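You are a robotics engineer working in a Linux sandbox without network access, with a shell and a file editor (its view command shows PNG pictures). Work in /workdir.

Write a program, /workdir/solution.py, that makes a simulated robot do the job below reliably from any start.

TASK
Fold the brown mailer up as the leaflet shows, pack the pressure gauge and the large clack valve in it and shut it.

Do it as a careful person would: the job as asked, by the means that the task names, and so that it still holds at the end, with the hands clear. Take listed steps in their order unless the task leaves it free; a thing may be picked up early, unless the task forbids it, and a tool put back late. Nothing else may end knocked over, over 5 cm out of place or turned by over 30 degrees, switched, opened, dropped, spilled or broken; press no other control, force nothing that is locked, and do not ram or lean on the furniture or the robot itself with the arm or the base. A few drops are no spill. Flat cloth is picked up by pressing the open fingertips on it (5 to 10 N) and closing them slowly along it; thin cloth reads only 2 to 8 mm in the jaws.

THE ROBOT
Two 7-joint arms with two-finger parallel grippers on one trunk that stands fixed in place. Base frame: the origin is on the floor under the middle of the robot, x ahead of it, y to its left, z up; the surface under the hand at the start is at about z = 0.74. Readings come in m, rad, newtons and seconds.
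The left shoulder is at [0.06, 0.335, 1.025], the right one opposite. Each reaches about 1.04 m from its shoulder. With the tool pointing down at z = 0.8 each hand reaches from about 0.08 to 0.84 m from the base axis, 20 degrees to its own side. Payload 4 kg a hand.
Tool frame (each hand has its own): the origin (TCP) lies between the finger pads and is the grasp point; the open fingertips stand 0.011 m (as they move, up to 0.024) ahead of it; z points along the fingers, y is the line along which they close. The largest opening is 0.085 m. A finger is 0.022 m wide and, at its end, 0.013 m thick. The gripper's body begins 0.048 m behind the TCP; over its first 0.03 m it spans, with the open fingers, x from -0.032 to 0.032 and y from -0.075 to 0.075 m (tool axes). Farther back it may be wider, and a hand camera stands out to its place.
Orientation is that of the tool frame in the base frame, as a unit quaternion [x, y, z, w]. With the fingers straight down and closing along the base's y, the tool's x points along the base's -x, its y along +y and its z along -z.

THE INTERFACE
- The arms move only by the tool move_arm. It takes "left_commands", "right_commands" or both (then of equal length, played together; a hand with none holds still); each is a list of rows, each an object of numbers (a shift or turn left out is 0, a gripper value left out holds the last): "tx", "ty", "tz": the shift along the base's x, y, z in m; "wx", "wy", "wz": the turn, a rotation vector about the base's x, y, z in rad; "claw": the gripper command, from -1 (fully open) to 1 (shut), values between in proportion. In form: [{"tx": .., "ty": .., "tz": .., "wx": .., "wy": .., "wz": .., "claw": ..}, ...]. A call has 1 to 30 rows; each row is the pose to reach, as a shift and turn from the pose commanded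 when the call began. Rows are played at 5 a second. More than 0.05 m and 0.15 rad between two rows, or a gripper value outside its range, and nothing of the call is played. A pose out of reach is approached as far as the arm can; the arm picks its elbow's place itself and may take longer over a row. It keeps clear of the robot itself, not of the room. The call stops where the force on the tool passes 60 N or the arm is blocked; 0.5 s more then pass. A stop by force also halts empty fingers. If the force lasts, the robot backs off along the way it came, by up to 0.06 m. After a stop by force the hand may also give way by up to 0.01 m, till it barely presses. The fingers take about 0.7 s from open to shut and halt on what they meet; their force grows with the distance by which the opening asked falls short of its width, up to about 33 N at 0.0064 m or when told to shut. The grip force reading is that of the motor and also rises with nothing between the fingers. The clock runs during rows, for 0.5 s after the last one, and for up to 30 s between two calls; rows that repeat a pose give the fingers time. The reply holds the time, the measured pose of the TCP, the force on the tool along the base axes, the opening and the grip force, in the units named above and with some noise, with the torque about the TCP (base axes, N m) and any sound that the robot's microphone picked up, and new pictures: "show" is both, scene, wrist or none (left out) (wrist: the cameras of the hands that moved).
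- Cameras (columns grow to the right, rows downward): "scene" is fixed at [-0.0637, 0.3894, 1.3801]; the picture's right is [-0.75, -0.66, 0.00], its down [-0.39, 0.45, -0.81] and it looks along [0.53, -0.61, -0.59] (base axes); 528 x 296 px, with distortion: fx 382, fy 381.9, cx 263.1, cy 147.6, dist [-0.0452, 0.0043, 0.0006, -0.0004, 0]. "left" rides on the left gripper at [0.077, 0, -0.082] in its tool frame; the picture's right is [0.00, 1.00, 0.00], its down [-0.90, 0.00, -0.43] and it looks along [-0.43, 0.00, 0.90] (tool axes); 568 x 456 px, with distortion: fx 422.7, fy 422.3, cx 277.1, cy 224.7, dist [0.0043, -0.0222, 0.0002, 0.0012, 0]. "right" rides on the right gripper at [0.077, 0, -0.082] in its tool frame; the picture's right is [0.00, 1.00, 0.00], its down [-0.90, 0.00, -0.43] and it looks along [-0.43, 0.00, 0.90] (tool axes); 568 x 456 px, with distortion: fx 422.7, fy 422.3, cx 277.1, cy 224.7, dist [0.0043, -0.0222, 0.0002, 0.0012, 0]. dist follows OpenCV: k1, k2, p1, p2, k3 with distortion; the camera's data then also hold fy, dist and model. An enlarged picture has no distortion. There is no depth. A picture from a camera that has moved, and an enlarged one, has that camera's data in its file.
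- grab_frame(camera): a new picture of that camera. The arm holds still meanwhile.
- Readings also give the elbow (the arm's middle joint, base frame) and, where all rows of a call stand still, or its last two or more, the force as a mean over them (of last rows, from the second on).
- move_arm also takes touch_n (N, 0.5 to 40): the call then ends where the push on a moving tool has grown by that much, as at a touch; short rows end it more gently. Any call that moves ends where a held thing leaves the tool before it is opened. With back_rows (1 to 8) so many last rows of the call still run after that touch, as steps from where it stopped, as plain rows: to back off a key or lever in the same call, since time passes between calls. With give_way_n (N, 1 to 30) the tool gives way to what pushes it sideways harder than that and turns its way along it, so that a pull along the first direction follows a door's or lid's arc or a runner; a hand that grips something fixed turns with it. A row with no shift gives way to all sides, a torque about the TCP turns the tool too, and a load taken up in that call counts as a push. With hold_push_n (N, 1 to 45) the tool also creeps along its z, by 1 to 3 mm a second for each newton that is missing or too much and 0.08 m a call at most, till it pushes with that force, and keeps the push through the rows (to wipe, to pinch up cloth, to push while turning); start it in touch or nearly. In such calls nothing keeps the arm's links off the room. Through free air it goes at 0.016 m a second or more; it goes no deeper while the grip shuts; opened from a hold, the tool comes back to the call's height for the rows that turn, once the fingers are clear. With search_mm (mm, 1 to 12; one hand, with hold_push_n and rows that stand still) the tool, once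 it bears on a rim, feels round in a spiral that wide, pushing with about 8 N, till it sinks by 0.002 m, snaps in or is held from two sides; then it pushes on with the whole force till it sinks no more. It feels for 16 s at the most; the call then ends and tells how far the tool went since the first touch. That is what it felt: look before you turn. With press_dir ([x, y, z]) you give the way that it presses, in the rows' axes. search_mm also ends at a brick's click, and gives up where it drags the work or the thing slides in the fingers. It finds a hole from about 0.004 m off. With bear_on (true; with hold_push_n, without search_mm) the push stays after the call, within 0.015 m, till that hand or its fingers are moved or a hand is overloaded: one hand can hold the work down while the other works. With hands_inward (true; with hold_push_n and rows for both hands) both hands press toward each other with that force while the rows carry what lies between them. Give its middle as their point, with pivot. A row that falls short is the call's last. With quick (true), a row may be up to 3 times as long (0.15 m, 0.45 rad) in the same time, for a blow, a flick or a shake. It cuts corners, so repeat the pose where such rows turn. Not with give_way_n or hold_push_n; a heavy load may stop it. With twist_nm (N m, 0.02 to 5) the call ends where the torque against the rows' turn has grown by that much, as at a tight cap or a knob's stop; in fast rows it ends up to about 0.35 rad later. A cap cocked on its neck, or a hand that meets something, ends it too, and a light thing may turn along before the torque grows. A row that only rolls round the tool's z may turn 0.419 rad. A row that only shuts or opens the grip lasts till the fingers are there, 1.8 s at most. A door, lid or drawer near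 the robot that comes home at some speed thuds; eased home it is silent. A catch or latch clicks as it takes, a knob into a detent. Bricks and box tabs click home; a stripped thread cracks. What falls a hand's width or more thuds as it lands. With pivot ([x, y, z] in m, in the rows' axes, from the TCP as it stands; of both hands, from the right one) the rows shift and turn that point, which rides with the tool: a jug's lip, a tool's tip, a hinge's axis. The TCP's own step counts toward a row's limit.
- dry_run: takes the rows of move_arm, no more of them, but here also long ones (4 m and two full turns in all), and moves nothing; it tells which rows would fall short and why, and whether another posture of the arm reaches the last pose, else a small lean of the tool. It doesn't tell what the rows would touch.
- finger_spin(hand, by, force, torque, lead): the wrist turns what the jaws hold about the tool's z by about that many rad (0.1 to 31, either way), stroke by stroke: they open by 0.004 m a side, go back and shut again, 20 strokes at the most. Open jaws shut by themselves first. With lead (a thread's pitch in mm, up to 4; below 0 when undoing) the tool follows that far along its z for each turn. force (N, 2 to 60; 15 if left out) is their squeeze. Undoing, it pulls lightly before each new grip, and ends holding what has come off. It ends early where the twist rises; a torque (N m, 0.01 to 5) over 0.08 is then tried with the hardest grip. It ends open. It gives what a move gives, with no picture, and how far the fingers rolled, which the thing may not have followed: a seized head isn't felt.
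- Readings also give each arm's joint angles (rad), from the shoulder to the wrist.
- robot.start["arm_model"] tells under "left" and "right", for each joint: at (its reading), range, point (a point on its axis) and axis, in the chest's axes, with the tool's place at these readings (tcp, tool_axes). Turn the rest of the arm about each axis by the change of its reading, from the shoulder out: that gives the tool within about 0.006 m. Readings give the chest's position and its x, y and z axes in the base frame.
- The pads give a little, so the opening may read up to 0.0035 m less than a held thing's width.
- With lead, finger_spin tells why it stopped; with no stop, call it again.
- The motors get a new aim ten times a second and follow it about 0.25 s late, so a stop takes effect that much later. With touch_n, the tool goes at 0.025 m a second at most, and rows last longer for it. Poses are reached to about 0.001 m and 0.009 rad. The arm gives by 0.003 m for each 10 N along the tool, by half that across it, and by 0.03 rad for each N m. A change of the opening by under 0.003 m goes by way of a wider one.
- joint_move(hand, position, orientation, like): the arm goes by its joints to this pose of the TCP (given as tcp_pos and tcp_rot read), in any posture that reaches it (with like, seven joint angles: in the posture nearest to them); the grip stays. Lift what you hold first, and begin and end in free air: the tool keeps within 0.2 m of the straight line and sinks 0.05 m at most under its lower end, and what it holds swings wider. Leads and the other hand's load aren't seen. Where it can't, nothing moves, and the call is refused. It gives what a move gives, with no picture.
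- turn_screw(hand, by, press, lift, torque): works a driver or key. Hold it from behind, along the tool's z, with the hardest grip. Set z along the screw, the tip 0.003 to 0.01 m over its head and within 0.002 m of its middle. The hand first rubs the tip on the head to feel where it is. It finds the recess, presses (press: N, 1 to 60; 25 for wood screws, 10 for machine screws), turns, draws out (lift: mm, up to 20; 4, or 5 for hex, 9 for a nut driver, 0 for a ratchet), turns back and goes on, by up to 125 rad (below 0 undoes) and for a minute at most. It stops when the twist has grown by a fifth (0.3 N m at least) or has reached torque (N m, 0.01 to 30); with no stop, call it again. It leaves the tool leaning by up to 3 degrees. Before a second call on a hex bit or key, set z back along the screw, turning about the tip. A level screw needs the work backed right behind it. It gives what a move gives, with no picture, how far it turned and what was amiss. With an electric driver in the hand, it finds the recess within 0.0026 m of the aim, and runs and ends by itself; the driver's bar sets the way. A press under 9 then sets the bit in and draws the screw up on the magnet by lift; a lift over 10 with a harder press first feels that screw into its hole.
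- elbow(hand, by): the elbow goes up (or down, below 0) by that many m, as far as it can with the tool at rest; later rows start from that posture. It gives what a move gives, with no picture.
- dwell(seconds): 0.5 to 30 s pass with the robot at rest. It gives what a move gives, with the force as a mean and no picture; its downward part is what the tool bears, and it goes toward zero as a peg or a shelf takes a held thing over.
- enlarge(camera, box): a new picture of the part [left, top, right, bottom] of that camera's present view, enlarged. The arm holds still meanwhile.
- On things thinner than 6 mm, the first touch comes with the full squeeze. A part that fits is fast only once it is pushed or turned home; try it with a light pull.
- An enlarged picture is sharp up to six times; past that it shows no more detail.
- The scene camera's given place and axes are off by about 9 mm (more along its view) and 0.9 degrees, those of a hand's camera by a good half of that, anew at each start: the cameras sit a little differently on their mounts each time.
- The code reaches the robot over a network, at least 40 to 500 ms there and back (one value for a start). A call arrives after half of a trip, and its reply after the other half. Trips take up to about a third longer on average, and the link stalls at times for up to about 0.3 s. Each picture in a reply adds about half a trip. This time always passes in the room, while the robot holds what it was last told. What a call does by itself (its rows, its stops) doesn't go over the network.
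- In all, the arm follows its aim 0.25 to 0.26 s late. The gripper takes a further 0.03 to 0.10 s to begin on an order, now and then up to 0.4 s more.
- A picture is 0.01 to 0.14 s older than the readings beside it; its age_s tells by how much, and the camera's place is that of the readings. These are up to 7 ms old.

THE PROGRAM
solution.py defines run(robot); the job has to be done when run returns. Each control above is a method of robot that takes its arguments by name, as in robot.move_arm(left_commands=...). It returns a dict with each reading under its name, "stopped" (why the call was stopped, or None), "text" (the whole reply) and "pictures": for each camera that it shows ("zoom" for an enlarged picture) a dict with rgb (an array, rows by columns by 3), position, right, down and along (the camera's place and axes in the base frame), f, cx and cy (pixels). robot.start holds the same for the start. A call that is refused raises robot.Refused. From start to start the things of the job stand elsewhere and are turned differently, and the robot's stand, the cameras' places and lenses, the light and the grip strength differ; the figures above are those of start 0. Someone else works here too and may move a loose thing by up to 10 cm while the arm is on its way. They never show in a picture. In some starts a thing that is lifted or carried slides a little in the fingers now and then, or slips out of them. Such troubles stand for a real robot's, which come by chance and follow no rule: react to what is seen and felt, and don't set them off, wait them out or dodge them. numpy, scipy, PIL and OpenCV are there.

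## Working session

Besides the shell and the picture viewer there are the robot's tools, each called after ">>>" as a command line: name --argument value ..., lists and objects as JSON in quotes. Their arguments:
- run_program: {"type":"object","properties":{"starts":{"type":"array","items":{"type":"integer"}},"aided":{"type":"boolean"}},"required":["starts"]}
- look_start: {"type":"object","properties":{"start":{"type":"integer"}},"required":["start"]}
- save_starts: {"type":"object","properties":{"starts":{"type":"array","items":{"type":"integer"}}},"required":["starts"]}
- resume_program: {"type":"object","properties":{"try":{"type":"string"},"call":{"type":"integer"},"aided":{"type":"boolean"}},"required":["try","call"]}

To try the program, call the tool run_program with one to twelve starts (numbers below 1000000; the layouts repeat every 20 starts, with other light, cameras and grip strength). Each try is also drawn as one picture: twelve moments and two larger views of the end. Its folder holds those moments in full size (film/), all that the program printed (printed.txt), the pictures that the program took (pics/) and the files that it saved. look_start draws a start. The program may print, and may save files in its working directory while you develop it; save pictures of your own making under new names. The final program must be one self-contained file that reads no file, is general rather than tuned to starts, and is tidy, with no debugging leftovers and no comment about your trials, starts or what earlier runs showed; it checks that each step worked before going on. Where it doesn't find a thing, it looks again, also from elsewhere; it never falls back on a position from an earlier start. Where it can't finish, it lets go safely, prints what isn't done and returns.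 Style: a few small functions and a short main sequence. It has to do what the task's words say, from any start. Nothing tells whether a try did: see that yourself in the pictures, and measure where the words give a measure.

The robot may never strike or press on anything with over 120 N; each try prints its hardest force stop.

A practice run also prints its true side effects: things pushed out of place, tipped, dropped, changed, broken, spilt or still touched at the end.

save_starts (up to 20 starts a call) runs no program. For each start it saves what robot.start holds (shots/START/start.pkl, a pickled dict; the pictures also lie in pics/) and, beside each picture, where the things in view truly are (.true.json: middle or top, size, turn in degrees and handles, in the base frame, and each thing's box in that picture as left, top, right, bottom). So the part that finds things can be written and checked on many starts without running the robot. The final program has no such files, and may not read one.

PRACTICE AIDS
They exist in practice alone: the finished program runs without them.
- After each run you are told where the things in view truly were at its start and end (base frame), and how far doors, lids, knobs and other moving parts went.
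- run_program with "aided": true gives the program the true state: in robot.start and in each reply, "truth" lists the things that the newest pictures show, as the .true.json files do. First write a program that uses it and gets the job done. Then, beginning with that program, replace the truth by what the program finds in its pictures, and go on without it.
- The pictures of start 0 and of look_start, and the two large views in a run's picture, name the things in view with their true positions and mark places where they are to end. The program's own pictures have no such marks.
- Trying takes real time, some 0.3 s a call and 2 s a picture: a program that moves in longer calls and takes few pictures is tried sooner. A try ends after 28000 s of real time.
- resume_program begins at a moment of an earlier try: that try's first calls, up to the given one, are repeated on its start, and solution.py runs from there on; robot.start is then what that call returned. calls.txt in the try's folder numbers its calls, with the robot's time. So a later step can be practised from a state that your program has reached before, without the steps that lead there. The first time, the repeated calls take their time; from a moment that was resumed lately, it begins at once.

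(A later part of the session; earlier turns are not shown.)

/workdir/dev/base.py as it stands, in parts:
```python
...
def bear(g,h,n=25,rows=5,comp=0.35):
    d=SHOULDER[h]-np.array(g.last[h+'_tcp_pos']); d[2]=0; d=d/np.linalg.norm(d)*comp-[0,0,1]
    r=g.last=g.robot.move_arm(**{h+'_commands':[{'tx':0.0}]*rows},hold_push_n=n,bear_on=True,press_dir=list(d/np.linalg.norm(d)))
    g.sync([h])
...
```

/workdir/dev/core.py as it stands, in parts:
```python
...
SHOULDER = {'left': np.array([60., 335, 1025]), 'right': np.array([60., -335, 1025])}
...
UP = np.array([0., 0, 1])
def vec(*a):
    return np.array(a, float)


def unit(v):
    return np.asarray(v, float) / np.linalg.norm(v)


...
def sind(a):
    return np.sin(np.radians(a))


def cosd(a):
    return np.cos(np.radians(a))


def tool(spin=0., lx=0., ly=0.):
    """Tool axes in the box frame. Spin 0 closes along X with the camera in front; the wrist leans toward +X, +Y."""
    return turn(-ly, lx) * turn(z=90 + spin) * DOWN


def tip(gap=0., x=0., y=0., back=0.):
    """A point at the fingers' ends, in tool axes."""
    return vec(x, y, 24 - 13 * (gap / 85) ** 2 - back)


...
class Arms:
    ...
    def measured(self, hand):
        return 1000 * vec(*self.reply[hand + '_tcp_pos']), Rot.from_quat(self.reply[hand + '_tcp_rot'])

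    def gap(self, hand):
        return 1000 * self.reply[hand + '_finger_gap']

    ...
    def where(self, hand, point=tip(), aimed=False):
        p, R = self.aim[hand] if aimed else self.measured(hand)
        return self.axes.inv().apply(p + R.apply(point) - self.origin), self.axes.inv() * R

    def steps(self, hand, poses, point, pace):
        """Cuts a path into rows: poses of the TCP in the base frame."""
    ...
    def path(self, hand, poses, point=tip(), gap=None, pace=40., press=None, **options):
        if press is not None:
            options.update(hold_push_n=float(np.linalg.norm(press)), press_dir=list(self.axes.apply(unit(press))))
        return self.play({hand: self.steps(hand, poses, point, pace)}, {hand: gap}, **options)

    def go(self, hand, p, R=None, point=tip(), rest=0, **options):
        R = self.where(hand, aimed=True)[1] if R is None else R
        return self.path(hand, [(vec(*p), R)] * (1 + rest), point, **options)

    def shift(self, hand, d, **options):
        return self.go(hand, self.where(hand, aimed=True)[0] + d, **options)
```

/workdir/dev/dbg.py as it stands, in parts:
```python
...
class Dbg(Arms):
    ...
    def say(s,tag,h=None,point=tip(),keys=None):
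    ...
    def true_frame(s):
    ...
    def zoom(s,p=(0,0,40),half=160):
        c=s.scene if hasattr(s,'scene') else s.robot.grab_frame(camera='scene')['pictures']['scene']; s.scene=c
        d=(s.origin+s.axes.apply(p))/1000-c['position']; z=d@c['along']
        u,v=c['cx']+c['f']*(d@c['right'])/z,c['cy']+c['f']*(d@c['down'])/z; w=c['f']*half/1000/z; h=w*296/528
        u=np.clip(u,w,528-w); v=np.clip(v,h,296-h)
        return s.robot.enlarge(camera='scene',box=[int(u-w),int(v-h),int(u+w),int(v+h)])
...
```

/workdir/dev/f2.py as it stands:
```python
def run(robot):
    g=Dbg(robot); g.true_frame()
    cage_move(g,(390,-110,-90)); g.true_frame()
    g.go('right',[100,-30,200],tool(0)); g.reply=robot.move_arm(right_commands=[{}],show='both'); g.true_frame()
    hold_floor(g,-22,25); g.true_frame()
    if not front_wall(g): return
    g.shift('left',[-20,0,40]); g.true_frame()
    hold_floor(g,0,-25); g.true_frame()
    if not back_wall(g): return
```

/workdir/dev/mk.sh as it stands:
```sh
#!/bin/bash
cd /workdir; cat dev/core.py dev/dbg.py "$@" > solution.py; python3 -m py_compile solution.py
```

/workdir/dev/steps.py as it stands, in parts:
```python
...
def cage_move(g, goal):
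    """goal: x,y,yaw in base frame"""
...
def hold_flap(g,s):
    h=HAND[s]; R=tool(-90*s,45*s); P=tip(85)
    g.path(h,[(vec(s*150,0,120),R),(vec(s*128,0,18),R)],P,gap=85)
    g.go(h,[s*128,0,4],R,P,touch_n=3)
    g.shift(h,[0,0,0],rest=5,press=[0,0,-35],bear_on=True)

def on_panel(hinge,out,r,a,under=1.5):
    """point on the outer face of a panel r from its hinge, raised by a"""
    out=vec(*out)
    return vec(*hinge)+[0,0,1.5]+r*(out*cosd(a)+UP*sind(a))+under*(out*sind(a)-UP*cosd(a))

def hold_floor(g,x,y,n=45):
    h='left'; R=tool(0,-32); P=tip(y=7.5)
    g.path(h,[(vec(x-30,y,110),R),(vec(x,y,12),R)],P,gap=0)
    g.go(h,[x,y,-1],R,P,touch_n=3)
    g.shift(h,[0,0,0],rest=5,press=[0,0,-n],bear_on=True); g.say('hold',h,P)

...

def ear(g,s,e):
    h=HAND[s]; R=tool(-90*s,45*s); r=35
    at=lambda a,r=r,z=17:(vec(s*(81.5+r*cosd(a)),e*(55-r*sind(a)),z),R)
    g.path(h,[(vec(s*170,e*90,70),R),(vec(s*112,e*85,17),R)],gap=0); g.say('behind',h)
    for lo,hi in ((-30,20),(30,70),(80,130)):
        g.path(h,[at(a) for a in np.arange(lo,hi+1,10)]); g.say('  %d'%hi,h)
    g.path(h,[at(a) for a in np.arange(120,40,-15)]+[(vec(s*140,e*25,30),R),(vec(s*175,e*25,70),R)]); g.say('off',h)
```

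>>> run_program --starts '[10]' --aided true

```text
start 10: the program ran to its end; ended at 54 s after 26 calls; force stops 1, the hardest at 60 N; side effects: mailer is still touched; mailer flap is still touched; picture: runs/022_start10/film.png
truly, at the start (base frame, m): brown mailer middle [0.492, -0.15, 0.741], turned -96.0 degrees; pressure gauge middle [0.338, 0.173, 0.748], turned 37.0 degrees; brown mailer inside top [0.496, -0.151, 0.743], turned -96.0 degrees; large clack valve middle [0.559, 0.204, 0.749], turned -147.0 degrees; brown mailer back wall middle [0.574, -0.158, 0.741], turned to -0.0 degrees (shut 90.0, open 0.0); whistle bowl middle [0.577, 0.395, 0.799], turned -90.0 degrees; brown mailer right outer wall middle [0.481, -0.264, 0.741], turned to -0.0 degrees (shut 90.0, open 0.0); brown mailer right back ear middle [0.562, -0.26, 0.741], turned to 0.0 degrees (shut 90.0, open 0.0); whistle disc middle [0.509, 0.393, 0.758], turned -90.0 degrees; brown mailer front wall middle [0.411, -0.142, 0.741], turned to 0.0 degrees (shut 90.0, open 0.0); brown mailer right wall top middle [0.478, -0.298, 0.741], turned to -0.0 degrees (shut 90.0, open 0.0); brown mailer right front ear middle [0.402, -0.244, 0.741], turned to -0.0 degrees (shut 90.0, open 0.0); brown mailer right inner wall middle [0.474, -0.33, 0.741], turned to -0.0 degrees (shut 90.0, open 0.0); brown mailer left inner wall middle [0.51, 0.03, 0.741], turned to -0.0 degrees (shut 90.0, open 0.0); brown mailer lid middle [0.654, -0.166, 0.741], turned to -0.0 degrees (shut 90.0, open 0.0); brown mailer right lid wing middle [0.645, -0.26, 0.741], turned to 0.0 degrees (shut 90.0, open 0.0)
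truly, at the end (base frame, m): brown mailer middle [0.423, -0.129, 0.741], turned -89.0 degrees; pressure gauge middle [0.338, 0.173, 0.748], turned 37.0 degrees; brown mailer inside top [0.427, -0.129, 0.743], turned -89.0 degrees; large clack valve middle [0.559, 0.204, 0.749], turned -147.0 degrees; brown mailer tuck flap middle [0.646, -0.124, 0.806], turned to 10.5 degrees (shut 90.0, open 0.0); brown mailer front wall middle [0.341, -0.131, 0.745], turned to 7.1 degrees (shut 90.0, open 0.0); brown mailer lid middle [0.58, -0.126, 0.768], turned to 21.5 degrees (shut 90.0, open 0.0); brown mailer back wall middle [0.505, -0.127, 0.744], turned to 4.4 degrees (shut 90.0, open 0.0); brown mailer right lid wing middle [0.582, -0.22, 0.768], turned to 0.1 degrees (shut 90.0, open 0.0); brown mailer left outer wall middle [0.42, -0.015, 0.742], turned to 0.5 degrees (shut 90.0, open 0.0); brown mailer left front ear middle [0.34, -0.028, 0.745], turned to 0.0 degrees (shut 90.0, open 0.0); brown mailer right outer wall middle [0.425, -0.243, 0.742], turned to 0.5 degrees (shut 90.0, open 0.0); brown mailer right front ear middle [0.344, -0.233, 0.745], turned to 0.5 degrees (shut 90.0, open 0.0); brown mailer left lid wing middle [0.578, -0.032, 0.768], turned to 0.1 degrees (shut 90.0, open 0.0); brown mailer left back ear middle [0.501, -0.025, 0.744], turned to 0.8 degrees (shut 90.0, open 0.0); brown mailer left wall top middle [0.42, 0.019, 0.742], turned to -0.1 degrees (shut 90.0, open 0.0)
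truly, parts that move: brown mailer back wall turns from 90 (shut) to 0 (open) degrees: -0 at the start, -0.1 to 4.7 on the way, 4.4 at the end; brown mailer right outer wall turns from 90 (shut) to 0 (open) degrees: -0 at the start, -0 to 0.5 on the way, 0.5 at the end; brown mailer right back ear turns from 90 (shut) to 0 (open) degrees: 0 at the start, 0 to 0.6 on the way, 0.6 at the end; brown mailer front wall turns from 90 (shut) to 0 (open) degrees: 0 at the start, -0.1 to 25.8 on the way, 7.1 at the end; brown mailer right wall top turns from 90 (shut) to 0 (open) degrees: -0 at the start, -0.1 to -0 on the way, -0.1 at the end; brown mailer right front ear turns from 90 (shut) to 0 (open) degrees: -0 at the start, -0.2 to 0.5 on the way, 0.5 at the end; brown mailer right inner wall turns from 90 (shut) to 0 (open) degrees: -0 at the start, -0 to -0 on the way, 0 at the end; brown mailer left inner wall turns from 90 (shut) to 0 (open) degrees: -0 at the start, -0 to 0.1 on the way, 0 at the end
   frame 492.1 -150.0 -95.7 n7
   frame 414.4 -123.9 -89.0 n7
   frame 414.5 -123.8 -89.0 n7
   stopped: stopped in row 1 (left hand): the force on the tool changed by as much as w
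#0 hold t15 c7 l -21,24,0.3 f -11.9,-7.3,45.0 |  box 0,-1,-0/0/0
   frame 414.5 -124.1 -89.0 n7
#1 down t19 c9 r -22,-114,0.1 f -1.0,0.4,0.6 |  box -0,-1,-0/-0/0
#2 edge t21 c10 r -20,-109,-0.2 f 0.8,-14.4,2.8 |  box 2,3,-0/-0/0
#3 lifted t23 c11 r -20,-102,26.4 f 2.0,-11.8,2.1 | F=26 box 2,4,-0/-0/0
   stopped: stopped in row 2 (left hand): the force on the tool passed its limit at 60 
#4 122 t24 c12 r -19,-100,27.1 f -0.9,-0.2,-1.1 | F=7 box 3,7,-0/-0/0
#5 stop t30 c13 r 19,-17,22.8 f 0.3,-0.3,-0.5 | F=7 box 3,7,-0/-0/0
#6 off t32 c14 r 20,-87,89.2 f -0.4,-0.2,0.0 | F=7 box 3,7,-0/-0/0
   frame 422.3 -127.0 -88.8 n7
   stopped: stopped in row 1 (left hand): the force on the tool changed by as much as w
#7 hold t40 c18 l 3,-19,0.2 f -14.5,-5.9,45.1 | F=7 box 1,1,-0/-0/0
   frame 422.8 -127.9 -88.7 n7
#8 down t46 c20 r 19,267,0.7 f -1.7,2.5,0.2 | F=7 box 0,0,-0/-0/0
#9 edge t47 c21 r 19,266,3.5 f -0.7,9.6,-0.1 | F=7 box 1,0,-0/-0/0
#10 lifted t49 c22 r 20,264,22.6 f -0.4,7.3,1.1 | B=2 F=7 L=5 T=3 box 1,0,-0/-0/0
#11 lifted t50 c23 r 20,261,42.9 f -1.0,8.2,1.9 | B=4 F=7 L=9 T=5 box 1,0,-0/-0/0
#12 lifted t52 c24 r 20,254,62.8 f -0.7,7.8,2.5 | B=5 F=7 L=14 T=9 box 1,0,-0/-0/0
#13 lifted t54 c25 r 20,245,80.6 f -0.0,7.5,2.2 | B=4 F=7 L=22 T=10 box 1,0,-0/-0/0
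```

```bash
cd /workdir; python3 - <<'E'
s=open('/workdir/dev/steps.py').read()
i=s.index('def hold_floor'); j=s.index('def ear(')
new='''def bear(g,h,n,comp):
    d=g.axes.inv().apply(SHOULDER[h]-g.measured(h)[0])*[1,1,0]
    d=unit(d)*comp-UP
    g.shift(h,[0,0,0],rest=5,press=n*unit(d),bear_on=True)

def hold_floor(g,x,y,ly=0,n=38):
    h='left'; R=tool(0,-32,ly); P=tip(y=7.5)
    g.path(h,[(vec(x-30,y,110),R),(vec(x,y,14),R)],P,gap=0)
    g.go(h,[x,y,0],R,P,touch_n=3)
    bear(g,h,n,0.35); g.say('hold',h,P)

def arc(out,length,a):
    return length*(vec(*out)*cosd(a)+UP*sind(a))

def raise_edge(g,h,edge,out,length,R,P,gap,push,top,rest):
    out=vec(*out); edge=vec(*edge); start=edge+8*out
    g.path(h,[(start+60*UP,R),(start+8*UP,R)],P,gap=gap)
    g.path(h,[(start,R)]*2+[(edge+2*out,R)],P); g.say('down',h,P)
    g.shift(h,[0,0,0],rest=3,press=-push*out); g.say('edge',h,P)
    for a0,a1 in ((0,20),(20,top)):
        p=g.where(h,P,True)[0]
        g.path(h,[(p+arc(out,length,a)-arc(out,length,a0),R) for a in np.linspace(a0,a1,7)[1:]],P,pace=6,press=-arc(out,push if a0==0 else 0.6*push,a0)); g.say('lifted',h,P)
    p=g.where(h,P,True)[0]
    g.path(h,[(start+p[2]*UP,R),(start+4*UP,R),(edge+2*out+2*UP,R)],P,pace=25); g.say('released',h,P)
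    g.shift(h,[0,0,0],rest=3,press=-4*out); g.say('edge',h,P)
    p=g.where(h,P,True)[0]
    g.path(h,[(p+arc(out,length,a)-arc(out,length,rest),R) for a in np.linspace(rest,45,8)[1:]],P,pace=8,press=-4*out); g.say('45',h,P)

def front_wall(g):
    h='right'; R=tool(0); P=tip(x=-11); X=-22
    raise_edge(g,h,(X,-112,0),(0,-1,0),60,R,P,0,16,40,15)
    if g.A['F']<30: return False
    R=tool(0,15); X=20
    g.path(h,[(vec(X,-45,28),R),(on_panel((X,-51.5,0),(0,-1,0),42,122),R)],P,pace=12); g.say('122',h,P)
    g.go(h,on_panel((X,-51.5,0),(0,-1,0),42,150),R,P,touch_n=4); g.say('stop',h,P)
    g.path(h,[(on_panel((X,-51.5,0),(0,-1,0),42,110),R),(vec(X,-80,40),R),(vec(X,-85,90),R)],P,pace=15); g.say('off',h,P)
    return True

def back_wall(g):
    h='right'; X=30; R=tool(-90,0,2); G=85; out=(0,1,0)
    P=tip(G,y=G/2)
    g.path(h,[(vec(X+60,60,130),R),(vec(X,250,100),R)],P,gap=G)
    raise_edge(g,h,(X,264,0),out,152,R,P,G,9,42,10)
    if g.A['L']<30: return False
    R=tool(-90); crease=vec(X,112,1.5)
    g.path(h,[(crease+arc(out,152,a)-UP*np.interp(a,[50,85],[25,45]),R) for a in range(55,86,6)],P); g.say('85',h,P)
    for G in (60,35,12):
        g.go(h,crease+[0,4,95],R,tip(G,y=G/2),gap=G,rest=1)
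    g.go(h,crease+[0,0,89],R,gap=0,rest=4); g.say('pinched %.1f'%g.gap(h),h)
    def at(b):
        lean=np.interp(b,[0,60,135],[0,10,22])
        return vec(X,51.5,1.5)+arc(out,60.5,b)+arc(out,89,90-lean),tool(-90,0,lean)
    for b0,b1 in ((0,20),(20,60),(60,100),(100,126)):
        g.path(h,[at(b) for b in np.linspace(b0,b1,9)[1:]]); g.say('pull %d'%b1,h)
    g.path(h,[at(b) for b in (132,138,145)],touch_n=5); g.say('stop',h)
    g.zoom((0,50,60),220)
    R=tool(-90,0,35); p=vec(X,51.5,1.5)+arc(out,60.5,80)+arc(out,89,55)
    g.path(h,[at(120),at(100),(p,R)]); g.say('back',h)
    g.shift(h,[0,0,0],gap=60,rest=3); g.go(h,p+arc(out,80,55)); g.say('off',h)
    return True
'''
open('/workdir/dev/steps.py','w').write(s[:i]+new+'\n'+s[j:])
E
sed -i 's/hold_floor(g,0,-25)/hold_floor(g,15,-22,-12)/' dev/f2.py; echo "    g.zoom((0,50,60),220)" >> dev/f2.py; dev/mk.sh dev/steps.py dev/f2.py
```

```text
(no output)
```

>>> run_program --starts '[10]' --aided true

```text
start 10: the program ran to its end; ended at 65 s after 32 calls; force stops 0; side effects: ply table is still touched; mailer is still touched; mailer flap is still touched; picture: runs/023_start10/film.png
truly, at the start (base frame, m): brown mailer middle [0.492, -0.15, 0.741], turned -96.0 degrees; pressure gauge middle [0.338, 0.173, 0.748], turned 37.0 degrees; brown mailer inside top [0.496, -0.151, 0.743], turned -96.0 degrees; large clack valve middle [0.559, 0.204, 0.749], turned -147.0 degrees; brown mailer back wall middle [0.574, -0.158, 0.741], turned to -0.0 degrees (shut 90.0, open 0.0); whistle bowl middle [0.577, 0.395, 0.799], turned -90.0 degrees; brown mailer right outer wall middle [0.481, -0.264, 0.741], turned to -0.0 degrees (shut 90.0, open 0.0); brown mailer right back ear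 middle [0.562, -0.26, 0.741], turned to 0.0 degrees (shut 90.0, open 0.0); whistle disc middle [0.509, 0.393, 0.758], turned -90.0 degrees; brown mailer front wall middle [0.411, -0.142, 0.741], turned to 0.0 degrees (shut 90.0, open 0.0); brown mailer right wall top middle [0.478, -0.298, 0.741], turned to -0.0 degrees (shut 90.0, open 0.0); brown mailer right front ear middle [0.402, -0.244, 0.741], turned to -0.0 degrees (shut 90.0, open 0.0); brown mailer right inner wall middle [0.474, -0.33, 0.741], turned to -0.0 degrees (shut 90.0, open 0.0); brown mailer left inner wall middle [0.51, 0.03, 0.741], turned to -0.0 degrees (shut 90.0, open 0.0); brown mailer lid middle [0.654, -0.166, 0.741], turned to -0.0 degrees (shut 90.0, open 0.0); brown mailer right lid wing middle [0.645, -0.26, 0.741], turned to 0.0 degrees (shut 90.0, open 0.0)
truly, at the end (base frame, m): brown mailer middle [0.408, -0.116, 0.741], turned -87.0 degrees; brown mailer inside top [0.411, -0.116, 0.743], turned -87.0 degrees; large clack valve middle [0.559, 0.204, 0.749], turned -147.0 degrees; brown mailer front wall middle [0.345, -0.119, 0.77], turned to 68.8 degrees (shut 90.0, open 0.0); brown mailer tuck flap middle [0.629, -0.104, 0.813], turned to 4.7 degrees (shut 90.0, open 0.0); brown mailer lid middle [0.563, -0.108, 0.774], turned to 21.4 degrees (shut 90.0, open 0.0); brown mailer right lid wing middle [0.568, -0.202, 0.774], turned to 0.0 degrees (shut 90.0, open 0.0); brown mailer left front ear middle [0.34, -0.017, 0.768], turned to -1.0 degrees (shut 90.0, open 0.0); brown mailer right front ear middle [0.351, -0.221, 0.768], turned to -1.0 degrees (shut 90.0, open 0.0); brown mailer back wall middle [0.489, -0.112, 0.746], turned to 7.5 degrees (shut 90.0, open 0.0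); brown mailer left outer wall middle [0.402, -0.002, 0.742], turned to 0.1 degrees (shut 90.0, open 0.0); brown mailer right outer wall middle [0.413, -0.23, 0.742], turned to 0.2 degrees (shut 90.0, open 0.0); brown mailer left lid wing middle [0.558, -0.014, 0.774], turned to 0.3 degrees (shut 90.0, open 0.0); brown mailer left wall top middle [0.4, 0.032, 0.742], turned to -0.1 degrees (shut 90.0, open 0.0); brown mailer left back ear middle [0.482, -0.009, 0.746], turned to 0.6 degrees (shut 90.0, open 0.0); brown mailer right back ear middle [0.493, -0.214, 0.745], turned to 0.1 degrees (shut 90.0, open 0.0)
truly, parts that move: brown mailer back wall turns from 90 (shut) to 0 (open) degrees: -0 at the start, -0 to 11.1 on the way, 7.5 at the end; brown mailer right outer wall turns from 90 (shut) to 0 (open) degrees: -0 at the start, -0 to 0.9 on the way, 0.2 at the end; brown mailer right back ear turns from 90 (shut) to 0 (open) degrees: 0 at the start, 0 to 0.1 on the way, 0.1 at the end; brown mailer front wall turns from 90 (shut) to 0 (open) degrees: 0 at the start, -0.1 to 134.4 on the way, 68.8 at the end; brown mailer right wall top turns from 90 (shut) to 0 (open) degrees: -0 at the start, -0.1 to -0 on the way, -0.1 at the end; brown mailer right front ear turns from 90 (shut) to 0 (open) degrees: -0 at the start, -1.1 to -0 on the way, -1 at the end; brown mailer right inner wall turns from 90 (shut) to 0 (open) degrees: -0 at the start, -0.1 to -0 on the way, -0.1 at the end; brown mailer left inner wall turns from 90 (shut) to 0 (open) degrees: -0 at the start, -0 to 0.2 on the way, 0.1 at the end
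   frame 492.1 -150.0 -95.7 n7
   frame 409.3 -121.0 -87.7 n7
   frame 409.4 -121.1 -87.8 n7
   stopped: stopped in row 1 (left hand): the force on the tool changed by as much as w
#0 hold t15 c7 l -21,24,0.4 f -2.5,-0.4,39.7 |  box -0,-0,-0/-0/0
   frame 409.4 -121.0 -87.7 n7
#1 down t20 c9 r -21,-114,-0.8 f 0.3,-0.7,0.4 |  box -0,-0,-0/-0/0
#2 edge t21 c10 r -21,-112,-0.6 f -0.9,-16.7,3.1 |  box -0,-0,-0/-0/0
#3 lifted t23 c11 r -21,-109,17.8 f -0.3,-15.5,0.8 | F=18 box -0,1,-0/-0/0
#4 lifted t25 c12 r -21,-98,39.0 f -2.1,-7.8,1.9 | F=40 box -0,1,-0/-0/0
#5 released t26 c13 r -22,-110,1.9 f -0.1,-2.1,1.2 | F=15 box -0,1,-0/-0/0
#6 edge t28 c14 r -22,-110,1.9 f 0.6,-3.7,0.7 | F=15 box -0,1,-0/-0/0
#7 45 t30 c15 r -22,-100,28.3 f 0.5,-4.0,-1.0 | F=38 box -0,1,-0/-0/0
#8 122 t32 c16 r 20,-30,37.6 f 0.2,-4.2,1.0 | F=121 box 2,0,-0/1/0
   stopped: stopped in row 1 (right hand): the force on the tool changed by as much as 
#9 stop t34 c17 r 20,-23,32.0 f -0.7,-2.0,2.2 | F=134 box 2,0,-0/1/0
#10 off t36 c18 r 19,-85,90.3 f 0.2,-0.5,-0.3 | F=69 box 2,0,-0/1/0
   frame 406.2 -112.0 -87.0 n7
   stopped: stopped in row 1 (left hand): the force on the tool changed by as much as w
#11 hold t43 c22 l 7,-24,2.0 f -3.6,2.7,39.2 | F=69 box 4,2,-0/-0/0
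   frame 407.6 -116.0 -86.8 n7
#12 down t50 c25 r 29,267,0.8 f -0.0,1.0,-0.3 | F=69 box 0,0,-0/-0/0
#13 edge t51 c26 r 30,267,3.5 f -0.3,8.7,0.3 | F=69 box 0,0,-0/-0/0
#14 lifted t54 c27 r 30,258,55.6 f 0.2,7.4,1.9 | B=6 F=69 L=10 T=6 box 0,0,-0/-0/0
#15 lifted t57 c28 r 30,232,106.2 f 0.8,4.3,1.4 | B=11 F=69 L=24 T=8 box 0,0,-0/-0/0
#16 released t60 c29 r 29,266,2.0 f -0.8,3.7,0.9 | F=69 L=2 box 0,0,-0/-0/0
#17 edge t61 c30 r 29,266,1.6 f -1.3,2.8,1.1 | F=69 L=2 box 0,0,-0/-0/0
#18 45 t64 c31 r 29,245,82.6 f 0.3,4.9,2.2 | B=8 F=69 L=21 T=5 box 0,0,-0/-0/0
```

```bash
cd /workdir; python3 - <<'E'
s=open('/workdir/dev/steps.py').read()
s=s.replace("for a0,a1 in ((0,20),(20,top)):","for a0 in range(0,top,22):\n        a1=min(top,a0+22)")
s=s.replace("press=-arc(out,push if a0==0 else 0.6*push,a0))","press=-arc(out,push if a0==0 else max(0.6*push,7),a0))")
s=s.replace("g.path(h,[(start+p[2]*UP,R),(start+4*UP,R),(edge+2*out+2*UP,R)],P,pace=25)","g.path(h,[(start+p[2]*UP,R),(start+4*UP,R),(edge+2*out+2*UP,R)],P,pace=25)")
s=s.replace("152,R,P,G,9,42,10)","152,R,P,G,9,66,20)").replace("g.shift(h,[0,0,0],rest=3,press=-4*out)","g.shift(h,[0,0,0],rest=5,press=-4*out)")
s=s.replace("if g.A['L']<30","if g.A['L']<25")
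open('/workdir/dev/steps.py','w').write(s)
E
cat > dev/f4.py <<'E'
def run(robot):
    g=Dbg(robot); g.true_frame()
    if not back_wall(g): return
    g.zoom((0,50,60),220)
E
dev/mk.sh dev/steps.py dev/f4.py; sed -n 20,26p runs/023*/calls.txt
```

```text
20 37.9 s move_arm
21 39.8 s move_arm
22 40.9 s move_arm
23 42.7 s move_arm
24 47.0 s move_arm
25 48.4 s move_arm
26 49.7 s move_arm
```

>>> resume_program --try "023_start10" --call 23 --aided true

```text
start 10: the program ran to its end; ended at 68 s after 10 calls; force stops 0; side effects: ply table is still touched; mailer is still touched; mailer flap is still touched; picture: runs/024_start10/film.png
truly, at the start (base frame, m): brown mailer middle [0.492, -0.15, 0.741], turned -96.0 degrees; pressure gauge middle [0.338, 0.173, 0.748], turned 37.0 degrees; brown mailer inside top [0.496, -0.151, 0.743], turned -96.0 degrees; large clack valve middle [0.559, 0.204, 0.749], turned -147.0 degrees; brown mailer back wall middle [0.574, -0.158, 0.741], turned to -0.0 degrees (shut 90.0, open 0.0); whistle bowl middle [0.577, 0.395, 0.799], turned -90.0 degrees; brown mailer right outer wall middle [0.481, -0.264, 0.741], turned to -0.0 degrees (shut 90.0, open 0.0); brown mailer right back ear middle [0.562, -0.26, 0.741], turned to 0.0 degrees (shut 90.0, open 0.0); whistle disc middle [0.509, 0.393, 0.758], turned -90.0 degrees; brown mailer front wall middle [0.411, -0.142, 0.741], turned to 0.0 degrees (shut 90.0, open 0.0); brown mailer right wall top middle [0.478, -0.298, 0.741], turned to -0.0 degrees (shut 90.0, open 0.0); brown mailer right front ear middle [0.402, -0.244, 0.741], turned to -0.0 degrees (shut 90.0, open 0.0); brown mailer right inner wall middle [0.474, -0.33, 0.741],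 turned to -0.0 degrees (shut 90.0, open 0.0); brown mailer left inner wall middle [0.51, 0.03, 0.741], turned to -0.0 degrees (shut 90.0, open 0.0); brown mailer lid middle [0.654, -0.166, 0.741], turned to -0.0 degrees (shut 90.0, open 0.0); brown mailer right lid wing middle [0.645, -0.26, 0.741], turned to 0.0 degrees (shut 90.0, open 0.0)
truly, at the end (base frame, m): brown mailer middle [0.407, -0.116, 0.741], turned -88.0 degrees; brown mailer inside top [0.411, -0.116, 0.743], turned -88.0 degrees; large clack valve middle [0.559, 0.204, 0.749], turned -147.0 degrees; brown mailer front wall middle [0.344, -0.118, 0.77], turned to 68.5 degrees (shut 90.0, open 0.0); brown mailer tuck flap middle [0.635, -0.107, 0.791], turned to 0.1 degrees (shut 90.0, open 0.0); brown mailer lid middle [0.565, -0.11, 0.761], turned to 23.2 degrees (shut 90.0, open 0.0); brown mailer right lid wing middle [0.569, -0.204, 0.761], turned to 0.1 degrees (shut 90.0, open 0.0); brown mailer left front ear middle [0.34, -0.016, 0.768], turned to -1.1 degrees (shut 90.0, open 0.0); brown mailer right front ear middle [0.348, -0.221, 0.768], turned to -1.1 degrees (shut 90.0, open 0.0); brown mailer back wall middle [0.489, -0.113, 0.741], turned to -0.0 degrees (shut 90.0, open 0.0); brown mailer left outer wall middle [0.402, -0.002, 0.742], turned to 0.1 degrees (shut 90.0, open 0.0); brown mailer right outer wall middle [0.411, -0.23, 0.742], turned to 0.1 degrees (shut 90.0, open 0.0); brown mailer left lid wing middle [0.562, -0.016, 0.761], turned to 0.1 degrees (shut 90.0, open 0.0); brown mailer left wall top middle [0.401, 0.032, 0.742], turned to -0.1 degrees (shut 90.0, open 0.0); brown mailer left back ear middle [0.483, -0.01, 0.742], turned to 0.2 degrees (shut 90.0,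 open 0.0); brown mailer right back ear middle [0.491, -0.215, 0.742], turned to 0.4 degrees (shut 90.0, open 0.0)
truly, parts that move: brown mailer back wall turns from 90 (shut) to 0 (open) degrees: -0 at the start, -0 to 7.2 on the way, -0 at the end; brown mailer right outer wall turns from 90 (shut) to 0 (open) degrees: -0 at the start, -0 to 0.2 on the way, 0.1 at the end; brown mailer right back ear turns from 90 (shut) to 0 (open) degrees: 0 at the start, 0 to 0.4 on the way, 0.4 at the end; brown mailer front wall turns from 90 (shut) to 0 (open) degrees: 0 at the start, -0.1 to 133.9 on the way, 68.5 at the end; brown mailer right wall top turns from 90 (shut) to 0 (open) degrees: -0 at the start, -0 to -0 on the way, -0 at the end; brown mailer right front ear turns from 90 (shut) to 0 (open) degrees: -0 at the start, -1.1 to -0 on the way, -1.1 at the end; brown mailer right inner wall turns from 90 (shut) to 0 (open) degrees: -0 at the start, -0 to -0 on the way, -0 at the end; brown mailer left inner wall turns from 90 (shut) to 0 (open) degrees: -0 at the start, -0 to 0.2 on the way, 0.1 at the end
   frame 407.4 -115.7 -87.6 n7
#0 down t49 c3 r 30,267,0.4 f -1.3,1.6,-0.4 | F=68 box 0,-0,-0/-0/0
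#1 edge t51 c4 r 31,266,2.9 f -0.4,8.4,0.2 | F=68 box 0,-0,-0/-0/0
#2 lifted t54 c5 r 31,255,60.3 f -0.4,6.7,1.2 | B=6 F=68 L=12 T=6 box 0,-0,-0/-0/0
#3 lifted t57 c6 r 31,226,109.4 f 0.1,4.9,2.7 | B=7 F=68 L=31 T=9 box 0,-0,-0/-0/0
#4 lifted t60 c7 r 31,175,140.7 f 0.8,3.4,3.8 | F=68 L=63 T=8 box 0,-0,-0/-0/0
#5 released t63 c8 r 28,266,0.3 f -0.9,4.8,1.7 | F=68 box 0,-0,-0/-0/0
#6 edge t65 c9 r 29,266,0.4 f -1.2,3.4,1.8 | F=68 box 0,-0,-0/-0/0
#7 45 t68 c10 r 29,254,57.3 f -1.1,5.8,3.0 | F=68 L=23 box 0,-0,-0/-0/0
```

```bash
cd /workdir; python3 - <<'E'
s=open('/workdir/dev/steps.py').read()
s=s.replace("g.path(h,[(start+p[2]*UP,R),(start+4*UP,R),(edge+2*out+2*UP,R)],P,pace=25)","low=max(2,length*sind(rest)-25)*UP\n    g.path(h,[(start+p[2]*UP,R),(start+low,R),(edge+arc(out,length,rest-10)*[1,1,0]-(length-2)*out+low,R)],P,pace=25)")
s=s.replace("152,R,P,G,9,66,20)","152,R,P,G,9,66,24)")
open('/workdir/dev/steps.py','w').write(s)
E
dev/mk.sh dev/steps.py dev/f4.py
```

```text
(no output)
```

>>> resume_program --try "023_start10" --call 23 --aided true

```text
start 10: the program ran to its end; ended at 91 s after 26 calls; force stops 0; side effects: ply table is still touched; mailer is still touched; picture: runs/025_start10/film.png
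truly, at the start (base frame, m): brown mailer middle [0.492, -0.15, 0.741], turned -96.0 degrees; pressure gauge middle [0.338, 0.173, 0.748], turned 37.0 degrees; brown mailer inside top [0.496, -0.151, 0.743], turned -96.0 degrees; large clack valve middle [0.559, 0.204, 0.749], turned -147.0 degrees; brown mailer back wall middle [0.574, -0.158, 0.741], turned to -0.0 degrees (shut 90.0, open 0.0); whistle bowl middle [0.577, 0.395, 0.799], turned -90.0 degrees; brown mailer right outer wall middle [0.481, -0.264, 0.741], turned to -0.0 degrees (shut 90.0, open 0.0); brown mailer right back ear middle [0.562, -0.26, 0.741], turned to 0.0 degrees (shut 90.0, open 0.0); whistle disc middle [0.509, 0.393, 0.758], turned -90.0 degrees; brown mailer front wall middle [0.411, -0.142, 0.741], turned to 0.0 degrees (shut 90.0, open 0.0); brown mailer right wall top middle [0.478, -0.298, 0.741], turned to -0.0 degrees (shut 90.0, open 0.0); brown mailer right front ear middle [0.402, -0.244, 0.741], turned to -0.0 degrees (shut 90.0, open 0.0); brown mailer right inner wall middle [0.474, -0.33, 0.741], turned to -0.0 degrees (shut 90.0, open 0.0); brown mailer left inner wall middle [0.51, 0.03, 0.741], turned to -0.0 degrees (shut 90.0, open 0.0); brown mailer lid middle [0.654, -0.166, 0.741], turned to -0.0 degrees (shut 90.0, open 0.0); brown mailer right lid wing middle [0.645, -0.26, 0.741], turned to 0.0 degrees (shut 90.0, open 0.0)
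truly, at the end (base frame, m): brown mailer middle [0.407, -0.116, 0.741], turned -88.0 degrees; brown mailer inside top [0.411, -0.116, 0.743], turned -88.0 degrees; large clack valve middle [0.559, 0.204, 0.749], turned -147.0 degrees; brown mailer front wall middle [0.344, -0.118, 0.77], turned to 68.5 degrees (shut 90.0, open 0.0); brown mailer tuck flap middle [0.56, -0.11, 0.889], turned to -23.7 degrees (shut 90.0, open 0.0); brown mailer lid middle [0.525, -0.111, 0.823], turned to 37.1 degrees (shut 90.0, open 0.0); brown mailer left front ear middle [0.34, -0.016, 0.768], turned to -1.1 degrees (shut 90.0, open 0.0); brown mailer back wall middle [0.484, -0.113, 0.759], turned to 33.7 degrees (shut 90.0, open 0.0); brown mailer right front ear middle [0.348, -0.221, 0.768], turned to -1.1 degrees (shut 90.0, open 0.0); brown mailer right lid wing middle [0.529, -0.206, 0.823], turned to 0.1 degrees (shut 90.0, open 0.0); brown mailer left outer wall middle [0.402, -0.002, 0.742], turned to 0.9 degrees (shut 90.0, open 0.0); brown mailer right outer wall middle [0.411, -0.23, 0.742], turned to 0.9 degrees (shut 90.0, open 0.0); brown mailer left back ear middle [0.478, -0.011, 0.758], turned to 0.2 degrees (shut 90.0, open 0.0); brown mailer right back ear middle [0.486, -0.215, 0.758], turned to 0.3 degrees (shut 90.0, open 0.0); brown mailer left wall top middle [0.401, 0.032, 0.742], turned to -0.1 degrees (shut 90.0, open 0.0); brown mailer right wall top middle [0.412, -0.264, 0.742], turned to -0.0 degrees (shut 90.0, open 0.0)
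truly, parts that move: brown mailer back wall turns from 90 (shut) to 0 (open) degrees: -0 at the start, -0.1 to 73.7 on the way, 33.7 at the end; brown mailer right outer wall turns from 90 (shut) to 0 (open) degrees: -0 at the start, -0 to 1 on the way, 0.9 at the end; brown mailer right back ear turns from 90 (shut) to 0 (open) degrees: 0 at the start, 0 to 0.4 on the way, 0.3 at the end; brown mailer front wall turns from 90 (shut) to 0 (open) degrees: 0 at the start, 0 to 68.5 on the way, 68.5 at the end; brown mailer right wall top turns from 90 (shut) to 0 (open) degrees: -0 at the start, -0 to -0 on the way, -0 at the end; brown mailer right front ear turns from 90 (shut) to 0 (open) degrees: -0 at the start, -1.1 to -0 on the way, -1.1 at the end; brown mailer right inner wall turns from 90 (shut) to 0 (open) degrees: -0 at the start, -0 to -0 on the way, -0 at the end; brown mailer left inner wall turns from 90 (shut) to 0 (open) degrees: -0 at the start, -0 to 0.1 on the way, 0.1 at the end
   frame 407.5 -115.7 -87.6 n8
#0 down t49 c3 r 30,266,1.0 f -1.2,1.5,-0.4 | F=68 box 0,-1,-0/-0/0
#1 edge t51 c4 r 31,266,3.3 f -1.1,8.5,0.3 | F=68 box 0,-1,-0/-0/0
#2 lifted t54 c5 r 32,256,60.1 f -0.2,6.1,1.0 | B=7 F=68 L=11 T=6 box 0,-1,-0/-0/0
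#3 lifted t57 c6 r 31,226,110.4 f 0.2,3.9,1.6 | B=8 F=68 L=31 T=9 box 0,-1,-0/-0/0
#4 lifted t60 c7 r 31,175,140.9 f 0.1,3.6,4.0 | F=68 L=63 T=8 box 0,-1,-0/-0/0
#5 released t63 c8 r 28,260,32.9 f 0.2,0.4,0.2 | F=68 L=25 box 0,-1,-0/-0/0
#6 edge t65 c9 r 28,251,33.7 f -0.2,1.8,0.2 | F=68 L=25 box 0,-1,-0/-0/0
#7 45 t67 c10 r 28,221,78.3 f 0.4,0.9,1.0 | B=2 F=68 L=42 box 0,-1,-0/-0/0
#8 85 t69 c11 r 30,125,109.6 f 0.4,2.1,3.5 | F=68 L=85 T=4 box 0,-1,-0/-0/0
#9 pinched 2.6 t74 c15 r 30,112,91.4 f -0.2,0.8,2.1 | B=3 F=68 L=87 box 0,-1,-0/-0/0
#10 pull 20 t76 c16 r 30,113,109.6 f -1.0,1.3,-2.4 | B=15 F=68 L=70 box 0,-1,2/-0/2
#11 pull 60 t78 c17 r 31,97,141.5 f 0.4,1.3,-3.5 | B=48 F=68 L=33 T=-3 box 0,-1,3/-0/3
#12 pull 100 t81 c18 r 30,68,147.8 f 1.8,3.3,-1.2 | B=74 F=68 L=15 T=-14 box 0,-1,-0/-0/0
#13 pull 126 t83 c19 r 30,50,138.4 f 1.0,4.8,5.1 | B=59 F=68 L=49 T=-37 box 0,-1,-0/-0/0
#14 stop t84 c20 r 30,39,122.8 f 3.3,4.6,5.8 | B=48 F=68 L=74 T=-54 box 0,-1,-0/-0/0
#15 back t87 c21 r 30,114,135.8 f 1.2,1.6,-0.2 | B=46 F=68 L=30 T=-24 box 0,-1,-0/-0/0
   TEXT right hand out of reach, approached as far as the arm can: row 1 (row 1: joint 6 at its end (1 is at the shoulder); short by 0.016 m and 0.0 rad)
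#16 off t90 c23 r 30,127,155.4 f 0.2,0.3,0.2 | B=34 F=68 L=37 T=-24 box 0,-1,-0/-0/0
```

```bash
cd /workdir
python3 - <<'E'
s=open('/workdir/dev/steps.py').read()
i=s.index('def raise_edge'); j=s.index('def ear(')
new='''def lift_edge(g,h,edge,out,length,R,P,gap,push,top):
    out=vec(*out); edge=vec(*edge); start=edge+8*out
    g.path(h,[(start+60*UP,R),(start+8*UP,R)],P,gap=gap)
    g.path(h,[(start,R)]*2+[(edge+2*out,R)],P)
    g.shift(h,[0,0,0],rest=3,press=-push*out); g.say('edge',h,P)
    for a0 in range(0,top,24):
        a1=min(top,a0+24)
        p=g.where(h,P,True)[0]
        g.path(h,[(p+arc(out,length,a)-arc(out,length,a0),R) for a in np.linspace(a0,a1,7)[1:]],P,pace=7,press=-arc(out,push if a0==0 else max(0.6*push,8),a0)); g.say('lifted',h,P)
    p=g.where(h,P,True)[0]
    g.path(h,[(edge+arc(out,length+10,a)-length*out,R) for a in np.linspace(top-8,top/3,4)],P,pace=25); g.say('released',h,P)

def push_edge(g,h,edge,out,length,R,P,rest,push=4):
    out=vec(*out); edge=vec(*edge); low=max(2,length*sind(rest)-25)*UP
    g.path(h,[(edge+8*out+low+20*UP,R),(edge+8*out+low,R),(edge+2*out+low,R)],P,pace=25)
    g.shift(h,[0,0,0],rest=5,press=-push*out); g.say('edge',h,P)
    p=g.where(h,P,True)[0]
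    g.path(h,[(p+arc(out,length,a)-arc(out,length,rest),R) for a in np.linspace(rest,45,8)[1:]],P,pace=10,press=-push*out); g.say('45',h,P)

def crease_back(g):
    lift_edge(g,'right',(-22,-112,0),(0,-1,0),163,tool(0),tip(x=-11),0,11,48)

def front_wall(g):
    h='right'; R=tool(0); P=tip(x=-11); X=-22
    lift_edge(g,h,(X,-112,0),(0,-1,0),60,R,P,0,16,42)
    push_edge(g,h,(X,-112,0),(0,-1,0),60,R,P,16)
    if g.A['F']<30: return False
    R=tool(0,15); X=20
    g.path(h,[(vec(X,-45,28),R),(on_panel((X,-51.5,0),(0,-1,0),42,122),R)],P,pace=12); g.say('122',h,P)
    g.go(h,on_panel((X,-51.5,0),(0,-1,0),42,150),R,P,touch_n=5); g.say('stop',h,P)
    g.path(h,[(on_panel((X,-51.5,0),(0,-1,0),42,110),R),(vec(X,-80,40),R),(vec(X,-85,90),R)],P,pace=15); g.say('off',h,P)
    return True

def back_wall(g):
    h='right'; R=tool(0); P=tip(x=11); X=-40
    g.path(h,[(vec(60,100,140),R),(vec(X,272,110),R)],P)
    push_edge(g,h,(X,264,0),(0,1,0),212,R,P,12,3)
    if g.A['B']<25: return False
    def at(a):
        if a>90: return on_panel((X,51.5,0),(0,1,0),np.interp(a,[90,110],[165,150]),a)
        return on_panel((X,51.5,0),(0,1,0),212,a)-UP*np.interp(a,[45,85],[25,47])
    for lo,hi in ((50,70),(75,100),(105,130),(132,140),(142,146)):
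        g.path(h,[(at(a),R) for a in np.linspace(lo,hi,8)],P); g.say('to %d'%hi,h,P)
    g.path(h,[(at(a),R) for a in np.arange(130,55,-6)]+[(at(58)+[0,0,60],R)],P); g.say('off',h,P)
    return True
'''
open('/workdir/dev/steps.py','w').write(s[:i]+new+'\n'+s[j:])
E
cat > dev/f2.py <<'E'
def run(robot):
    g=Dbg(robot); g.true_frame()
    cage_move(g,(380,-110,-90)); g.true_frame()
    g.go('right',[100,-30,200],tool(0)); g.reply=robot.move_arm(right_commands=[{}],show='both'); g.true_frame()
    hold_floor(g,-22,85); g.true_frame()
    crease_back(g)
    g.shift('left',[-20,0,60]); g.say('free'); g.true_frame()
    hold_floor(g,-22,25); g.true_frame()
    if not front_wall(g): return
    g.path('left',[(vec(-40,25,40),tool(0,-32)),(vec(-120,10,120),tool(0,-32))]); g.true_frame()
    hold_flap(g,-1); g.true_frame()
    if not back_wall(g): return
E
dev/mk.sh dev/steps.py dev/f2.py
```

```text
(no output)
```

>>> run_program --starts '[10]' --aided true

```text
start 10: the program ran to its end; ended at 90 s after 44 calls; force stops 0; side effects: mailer left side is still touched; mailer left roll is still touched; picture: runs/026_start10/film.png
truly, at the start (base frame, m): brown mailer middle [0.492, -0.15, 0.741], turned -96.0 degrees; pressure gauge middle [0.338, 0.173, 0.748], turned 37.0 degrees; brown mailer inside top [0.496, -0.151, 0.743], turned -96.0 degrees; large clack valve middle [0.559, 0.204, 0.749], turned -147.0 degrees; brown mailer back wall middle [0.574, -0.158, 0.741], turned to -0.0 degrees (shut 90.0, open 0.0); whistle bowl middle [0.577, 0.395, 0.799], turned -90.0 degrees; brown mailer right outer wall middle [0.481, -0.264, 0.741], turned to -0.0 degrees (shut 90.0, open 0.0); brown mailer right back ear middle [0.562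, -0.26, 0.741], turned to 0.0 degrees (shut 90.0, open 0.0); whistle disc middle [0.509, 0.393, 0.758], turned -90.0 degrees; brown mailer front wall middle [0.411, -0.142, 0.741], turned to 0.0 degrees (shut 90.0, open 0.0); brown mailer right wall top middle [0.478, -0.298, 0.741], turned to -0.0 degrees (shut 90.0, open 0.0); brown mailer right front ear middle [0.402, -0.244, 0.741], turned to -0.0 degrees (shut 90.0, open 0.0); brown mailer right inner wall middle [0.474, -0.33, 0.741], turned to -0.0 degrees (shut 90.0, open 0.0); brown mailer left inner wall middle [0.51, 0.03, 0.741], turned to -0.0 degrees (shut 90.0, open 0.0); brown mailer lid middle [0.654, -0.166, 0.741], turned to -0.0 degrees (shut 90.0, open 0.0); brown mailer right lid wing middle [0.645, -0.26, 0.741], turned to 0.0 degrees (shut 90.0, open 0.0)
truly, at the end (base frame, m): brown mailer middle [0.394, -0.11, 0.742], turned -87.0 degrees; pressure gauge middle [0.338, 0.173, 0.748], turned 37.0 degrees; brown mailer inside top [0.398, -0.109, 0.743], turned -87.0 degrees; large clack valve middle [0.559, 0.204, 0.749], turned -147.0 degrees; brown mailer left wall top middle [0.386, 0.038, 0.741], turned to 1.7 degrees (shut 90.0, open 0.0); brown mailer left outer wall middle [0.388, 0.004, 0.741], turned to -0.2 degrees (shut 90.0, open 0.0); brown mailer left inner wall middle [0.384, 0.071, 0.742], turned to 0.1 degrees (shut 90.0, open 0.0); brown mailer left front ear middle [0.326, -0.011, 0.768], turned to -1.1 degrees (shut 90.0, open 0.0); brown mailer left back ear middle [0.453, -0.004, 0.767], turned to 0.5 degrees (shut 90.0, open 0.0); brown mailer tuck flap middle [0.483, -0.104, 0.922], turned to 1.4 degrees (shut 90.0, open 0.0); brown mailer left lid wing middle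 [0.472, -0.011, 0.845], turned to 0.4 degrees (shut 90.0, open 0.0); brown mailer front wall middle [0.332, -0.113, 0.77], turned to 68.7 degrees (shut 90.0, open 0.0); brown mailer back wall middle [0.46, -0.106, 0.769], turned to 62.3 degrees (shut 90.0, open 0.0); brown mailer lid middle [0.478, -0.105, 0.845], turned to 23.3 degrees (shut 90.0, open 0.0); brown mailer right lid wing middle [0.483, -0.199, 0.845], turned to 0.1 degrees (shut 90.0, open 0.0); brown mailer right front ear middle [0.338, -0.216, 0.768], turned to -1.1 degrees (shut 90.0, open 0.0)
truly, parts that move: brown mailer back wall turns from 90 (shut) to 0 (open) degrees: -0 at the start, -0 to 120.7 on the way, 62.3 at the end; brown mailer right outer wall turns from 90 (shut) to 0 (open) degrees: -0 at the start, -0 to 1.1 on the way, 0.1 at the end; brown mailer right back ear turns from 90 (shut) to 0 (open) degrees: 0 at the start, 0 to 0.4 on the way, 0.4 at the end; brown mailer front wall turns from 90 (shut) to 0 (open) degrees: 0 at the start, -0.2 to 134.6 on the way, 68.7 at the end; brown mailer right wall top turns from 90 (shut) to 0 (open) degrees: -0 at the start, -0.1 to -0 on the way, -0.1 at the end; brown mailer right front ear turns from 90 (shut) to 0 (open) degrees: -0 at the start, -1.1 to 0.3 on the way, -1.1 at the end; brown mailer right inner wall turns from 90 (shut) to 0 (open) degrees: -0 at the start, -0.1 to -0 on the way, -0.1 at the end; brown mailer left inner wall turns from 90 (shut) to 0 (open) degrees: -0 at the start, -0 to 0.2 on the way, 0.1 at the end
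rame 492.1 -150.0 -95.7 n7
   frame 400.6 -121.0 -86.8 n7
   frame 400.7 -121.0 -86.8 n7
   stopped: stopped in row 1 (left hand): the force on the tool changed by as much as w
#0 hold t15 c7 l -22,85,0.4 f -2.7,0.9,38.5 |  box 0,0,1/-0/0
   frame 400.8 -121.4 -86.7 n7
#1 edge t21 c10 r -21,-112,0.3 f -1.5,-11.2,4.3 |  box -0,0,1/-0/0
#2 lifted t24 c11 r -21,-98,65.7 f -1.1,-7.4,1.1 | B=20 F=8 lo=3 box -0,3,18/-0/20
#3 lifted t27 c12 r -22,-50,119.4 f -0.6,-0.4,-1.0 | B=6 box -0,0,6/-0/6
#4 released t29 c13 r -22,-115,47.4 f 0.6,0.4,0.1 | B=6 box -0,0,6/-0/6
#5 free t30 c14 l -43,78,36.4 f -0.5,-0.6,0.5 r -22,-125,47.3 f -0.4,0.5,0.3 | B=8 box -15,-7,3/-1/3
   frame 392.6 -106.7 -87.7 n4
   stopped: stopped in row 1 (left hand): the force on the tool changed by as much as w
#6 hold t35 c17 l -30,20,0.5 f -3.7,2.2,40.9 | B=10 box 5,1,-0/1/0
   frame 394.2 -111.6 -87.2 n6
#7 edge t39 c20 r -22,-112,-0.4 f 0.2,-15.2,3.6 | B=10 box 0,-0,-0/0/0
#8 lifted t41 c21 r -22,-107,23.2 f -0.6,-14.1,1.4 | B=10 F=23 box 0,1,-0/0/0
#9 lifted t42 c22 r -22,-97,41.0 f 1.0,-7.6,2.7 | B=10 F=42 box 0,1,-0/0/0
#10 released t44 c23 r -22,-116,17.4 f 0.3,0.5,-1.1 | B=10 F=16 box 0,1,-0/0/0
#11 edge t47 c25 r -23,-109,2.7 f -0.9,-2.9,0.2 | B=10 F=17 box 0,1,-0/0/0
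#12 45 t49 c26 r -22,-99,27.6 f -0.2,-3.0,-1.2 | B=10 F=39 box 0,1,-0/0/0
#13 122 t52 c27 r 20,-31,38.5 f 0.6,-3.7,-0.2 | B=10 F=120 box 0,1,-0/0/0
   stopped: stopped in row 1 (right hand): the force on the tool changed by as much as 
#14 stop t53 c28 r 20,-23,32.6 f -0.7,-3.1,2.3 | B=10 F=135 box 0,1,-0/0/0
#15 off t56 c29 r 19,-84,89.3 f -0.3,-0.1,-0.1 | B=10 F=69 box 0,1,-0/0/0
   frame 393.6 -106.0 -86.8 n7
   stopped: stopped in row 1 (left hand): the force on the tool changed by as much as w
   frame 395.1 -109.0 -86.4 n7
#16 edge t71 c36 r -41,264,19.0 f -0.0,2.7,0.5 | B=10 F=69 lt=2 box -0,-0,1/-1/0
#17 45 t75 c37 r -42,220,125.2 f -0.5,3.5,0.7 | B=30 F=69 L=11 T=4 lt=2 box -0,-1,1/-1/0
#18 to 70 t77 c38 r -39,125,161.9 f -0.8,1.9,4.0 | B=53 F=69 L=20 T=7 lt=2 box -0,-1,1/-1/0
#19 to 100 t79 c39 r -39,25,155.7 f -0.3,1.2,0.8 | B=70 F=69 L=47 T=2 lt=2 box -0,-1,1/-1/0
#20 to 130 t82 c40 r -40,-45,116.9 f -0.8,0.1,0.6 | B=102 F=69 L=45 lt=2 box -0,-1,1/-1/0
#21 to 140 t84 c41 r -39,-63,97.8 f -1.0,-1.4,2.4 | B=112 F=69 L=45 lt=2 box 1,-1,1/-1/0
#22 to 146 t86 c42 r -40,-73,85.6 f 0.3,0.8,0.6 | B=121 F=69 L=41 lt=2 box 1,-1,1/-1/0
#23 off t90 c43 r -40,164,207.7 f 0.9,1.3,0.5 | B=62 F=69 L=23 lt=2 box 1,-1,1/-1/0
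```

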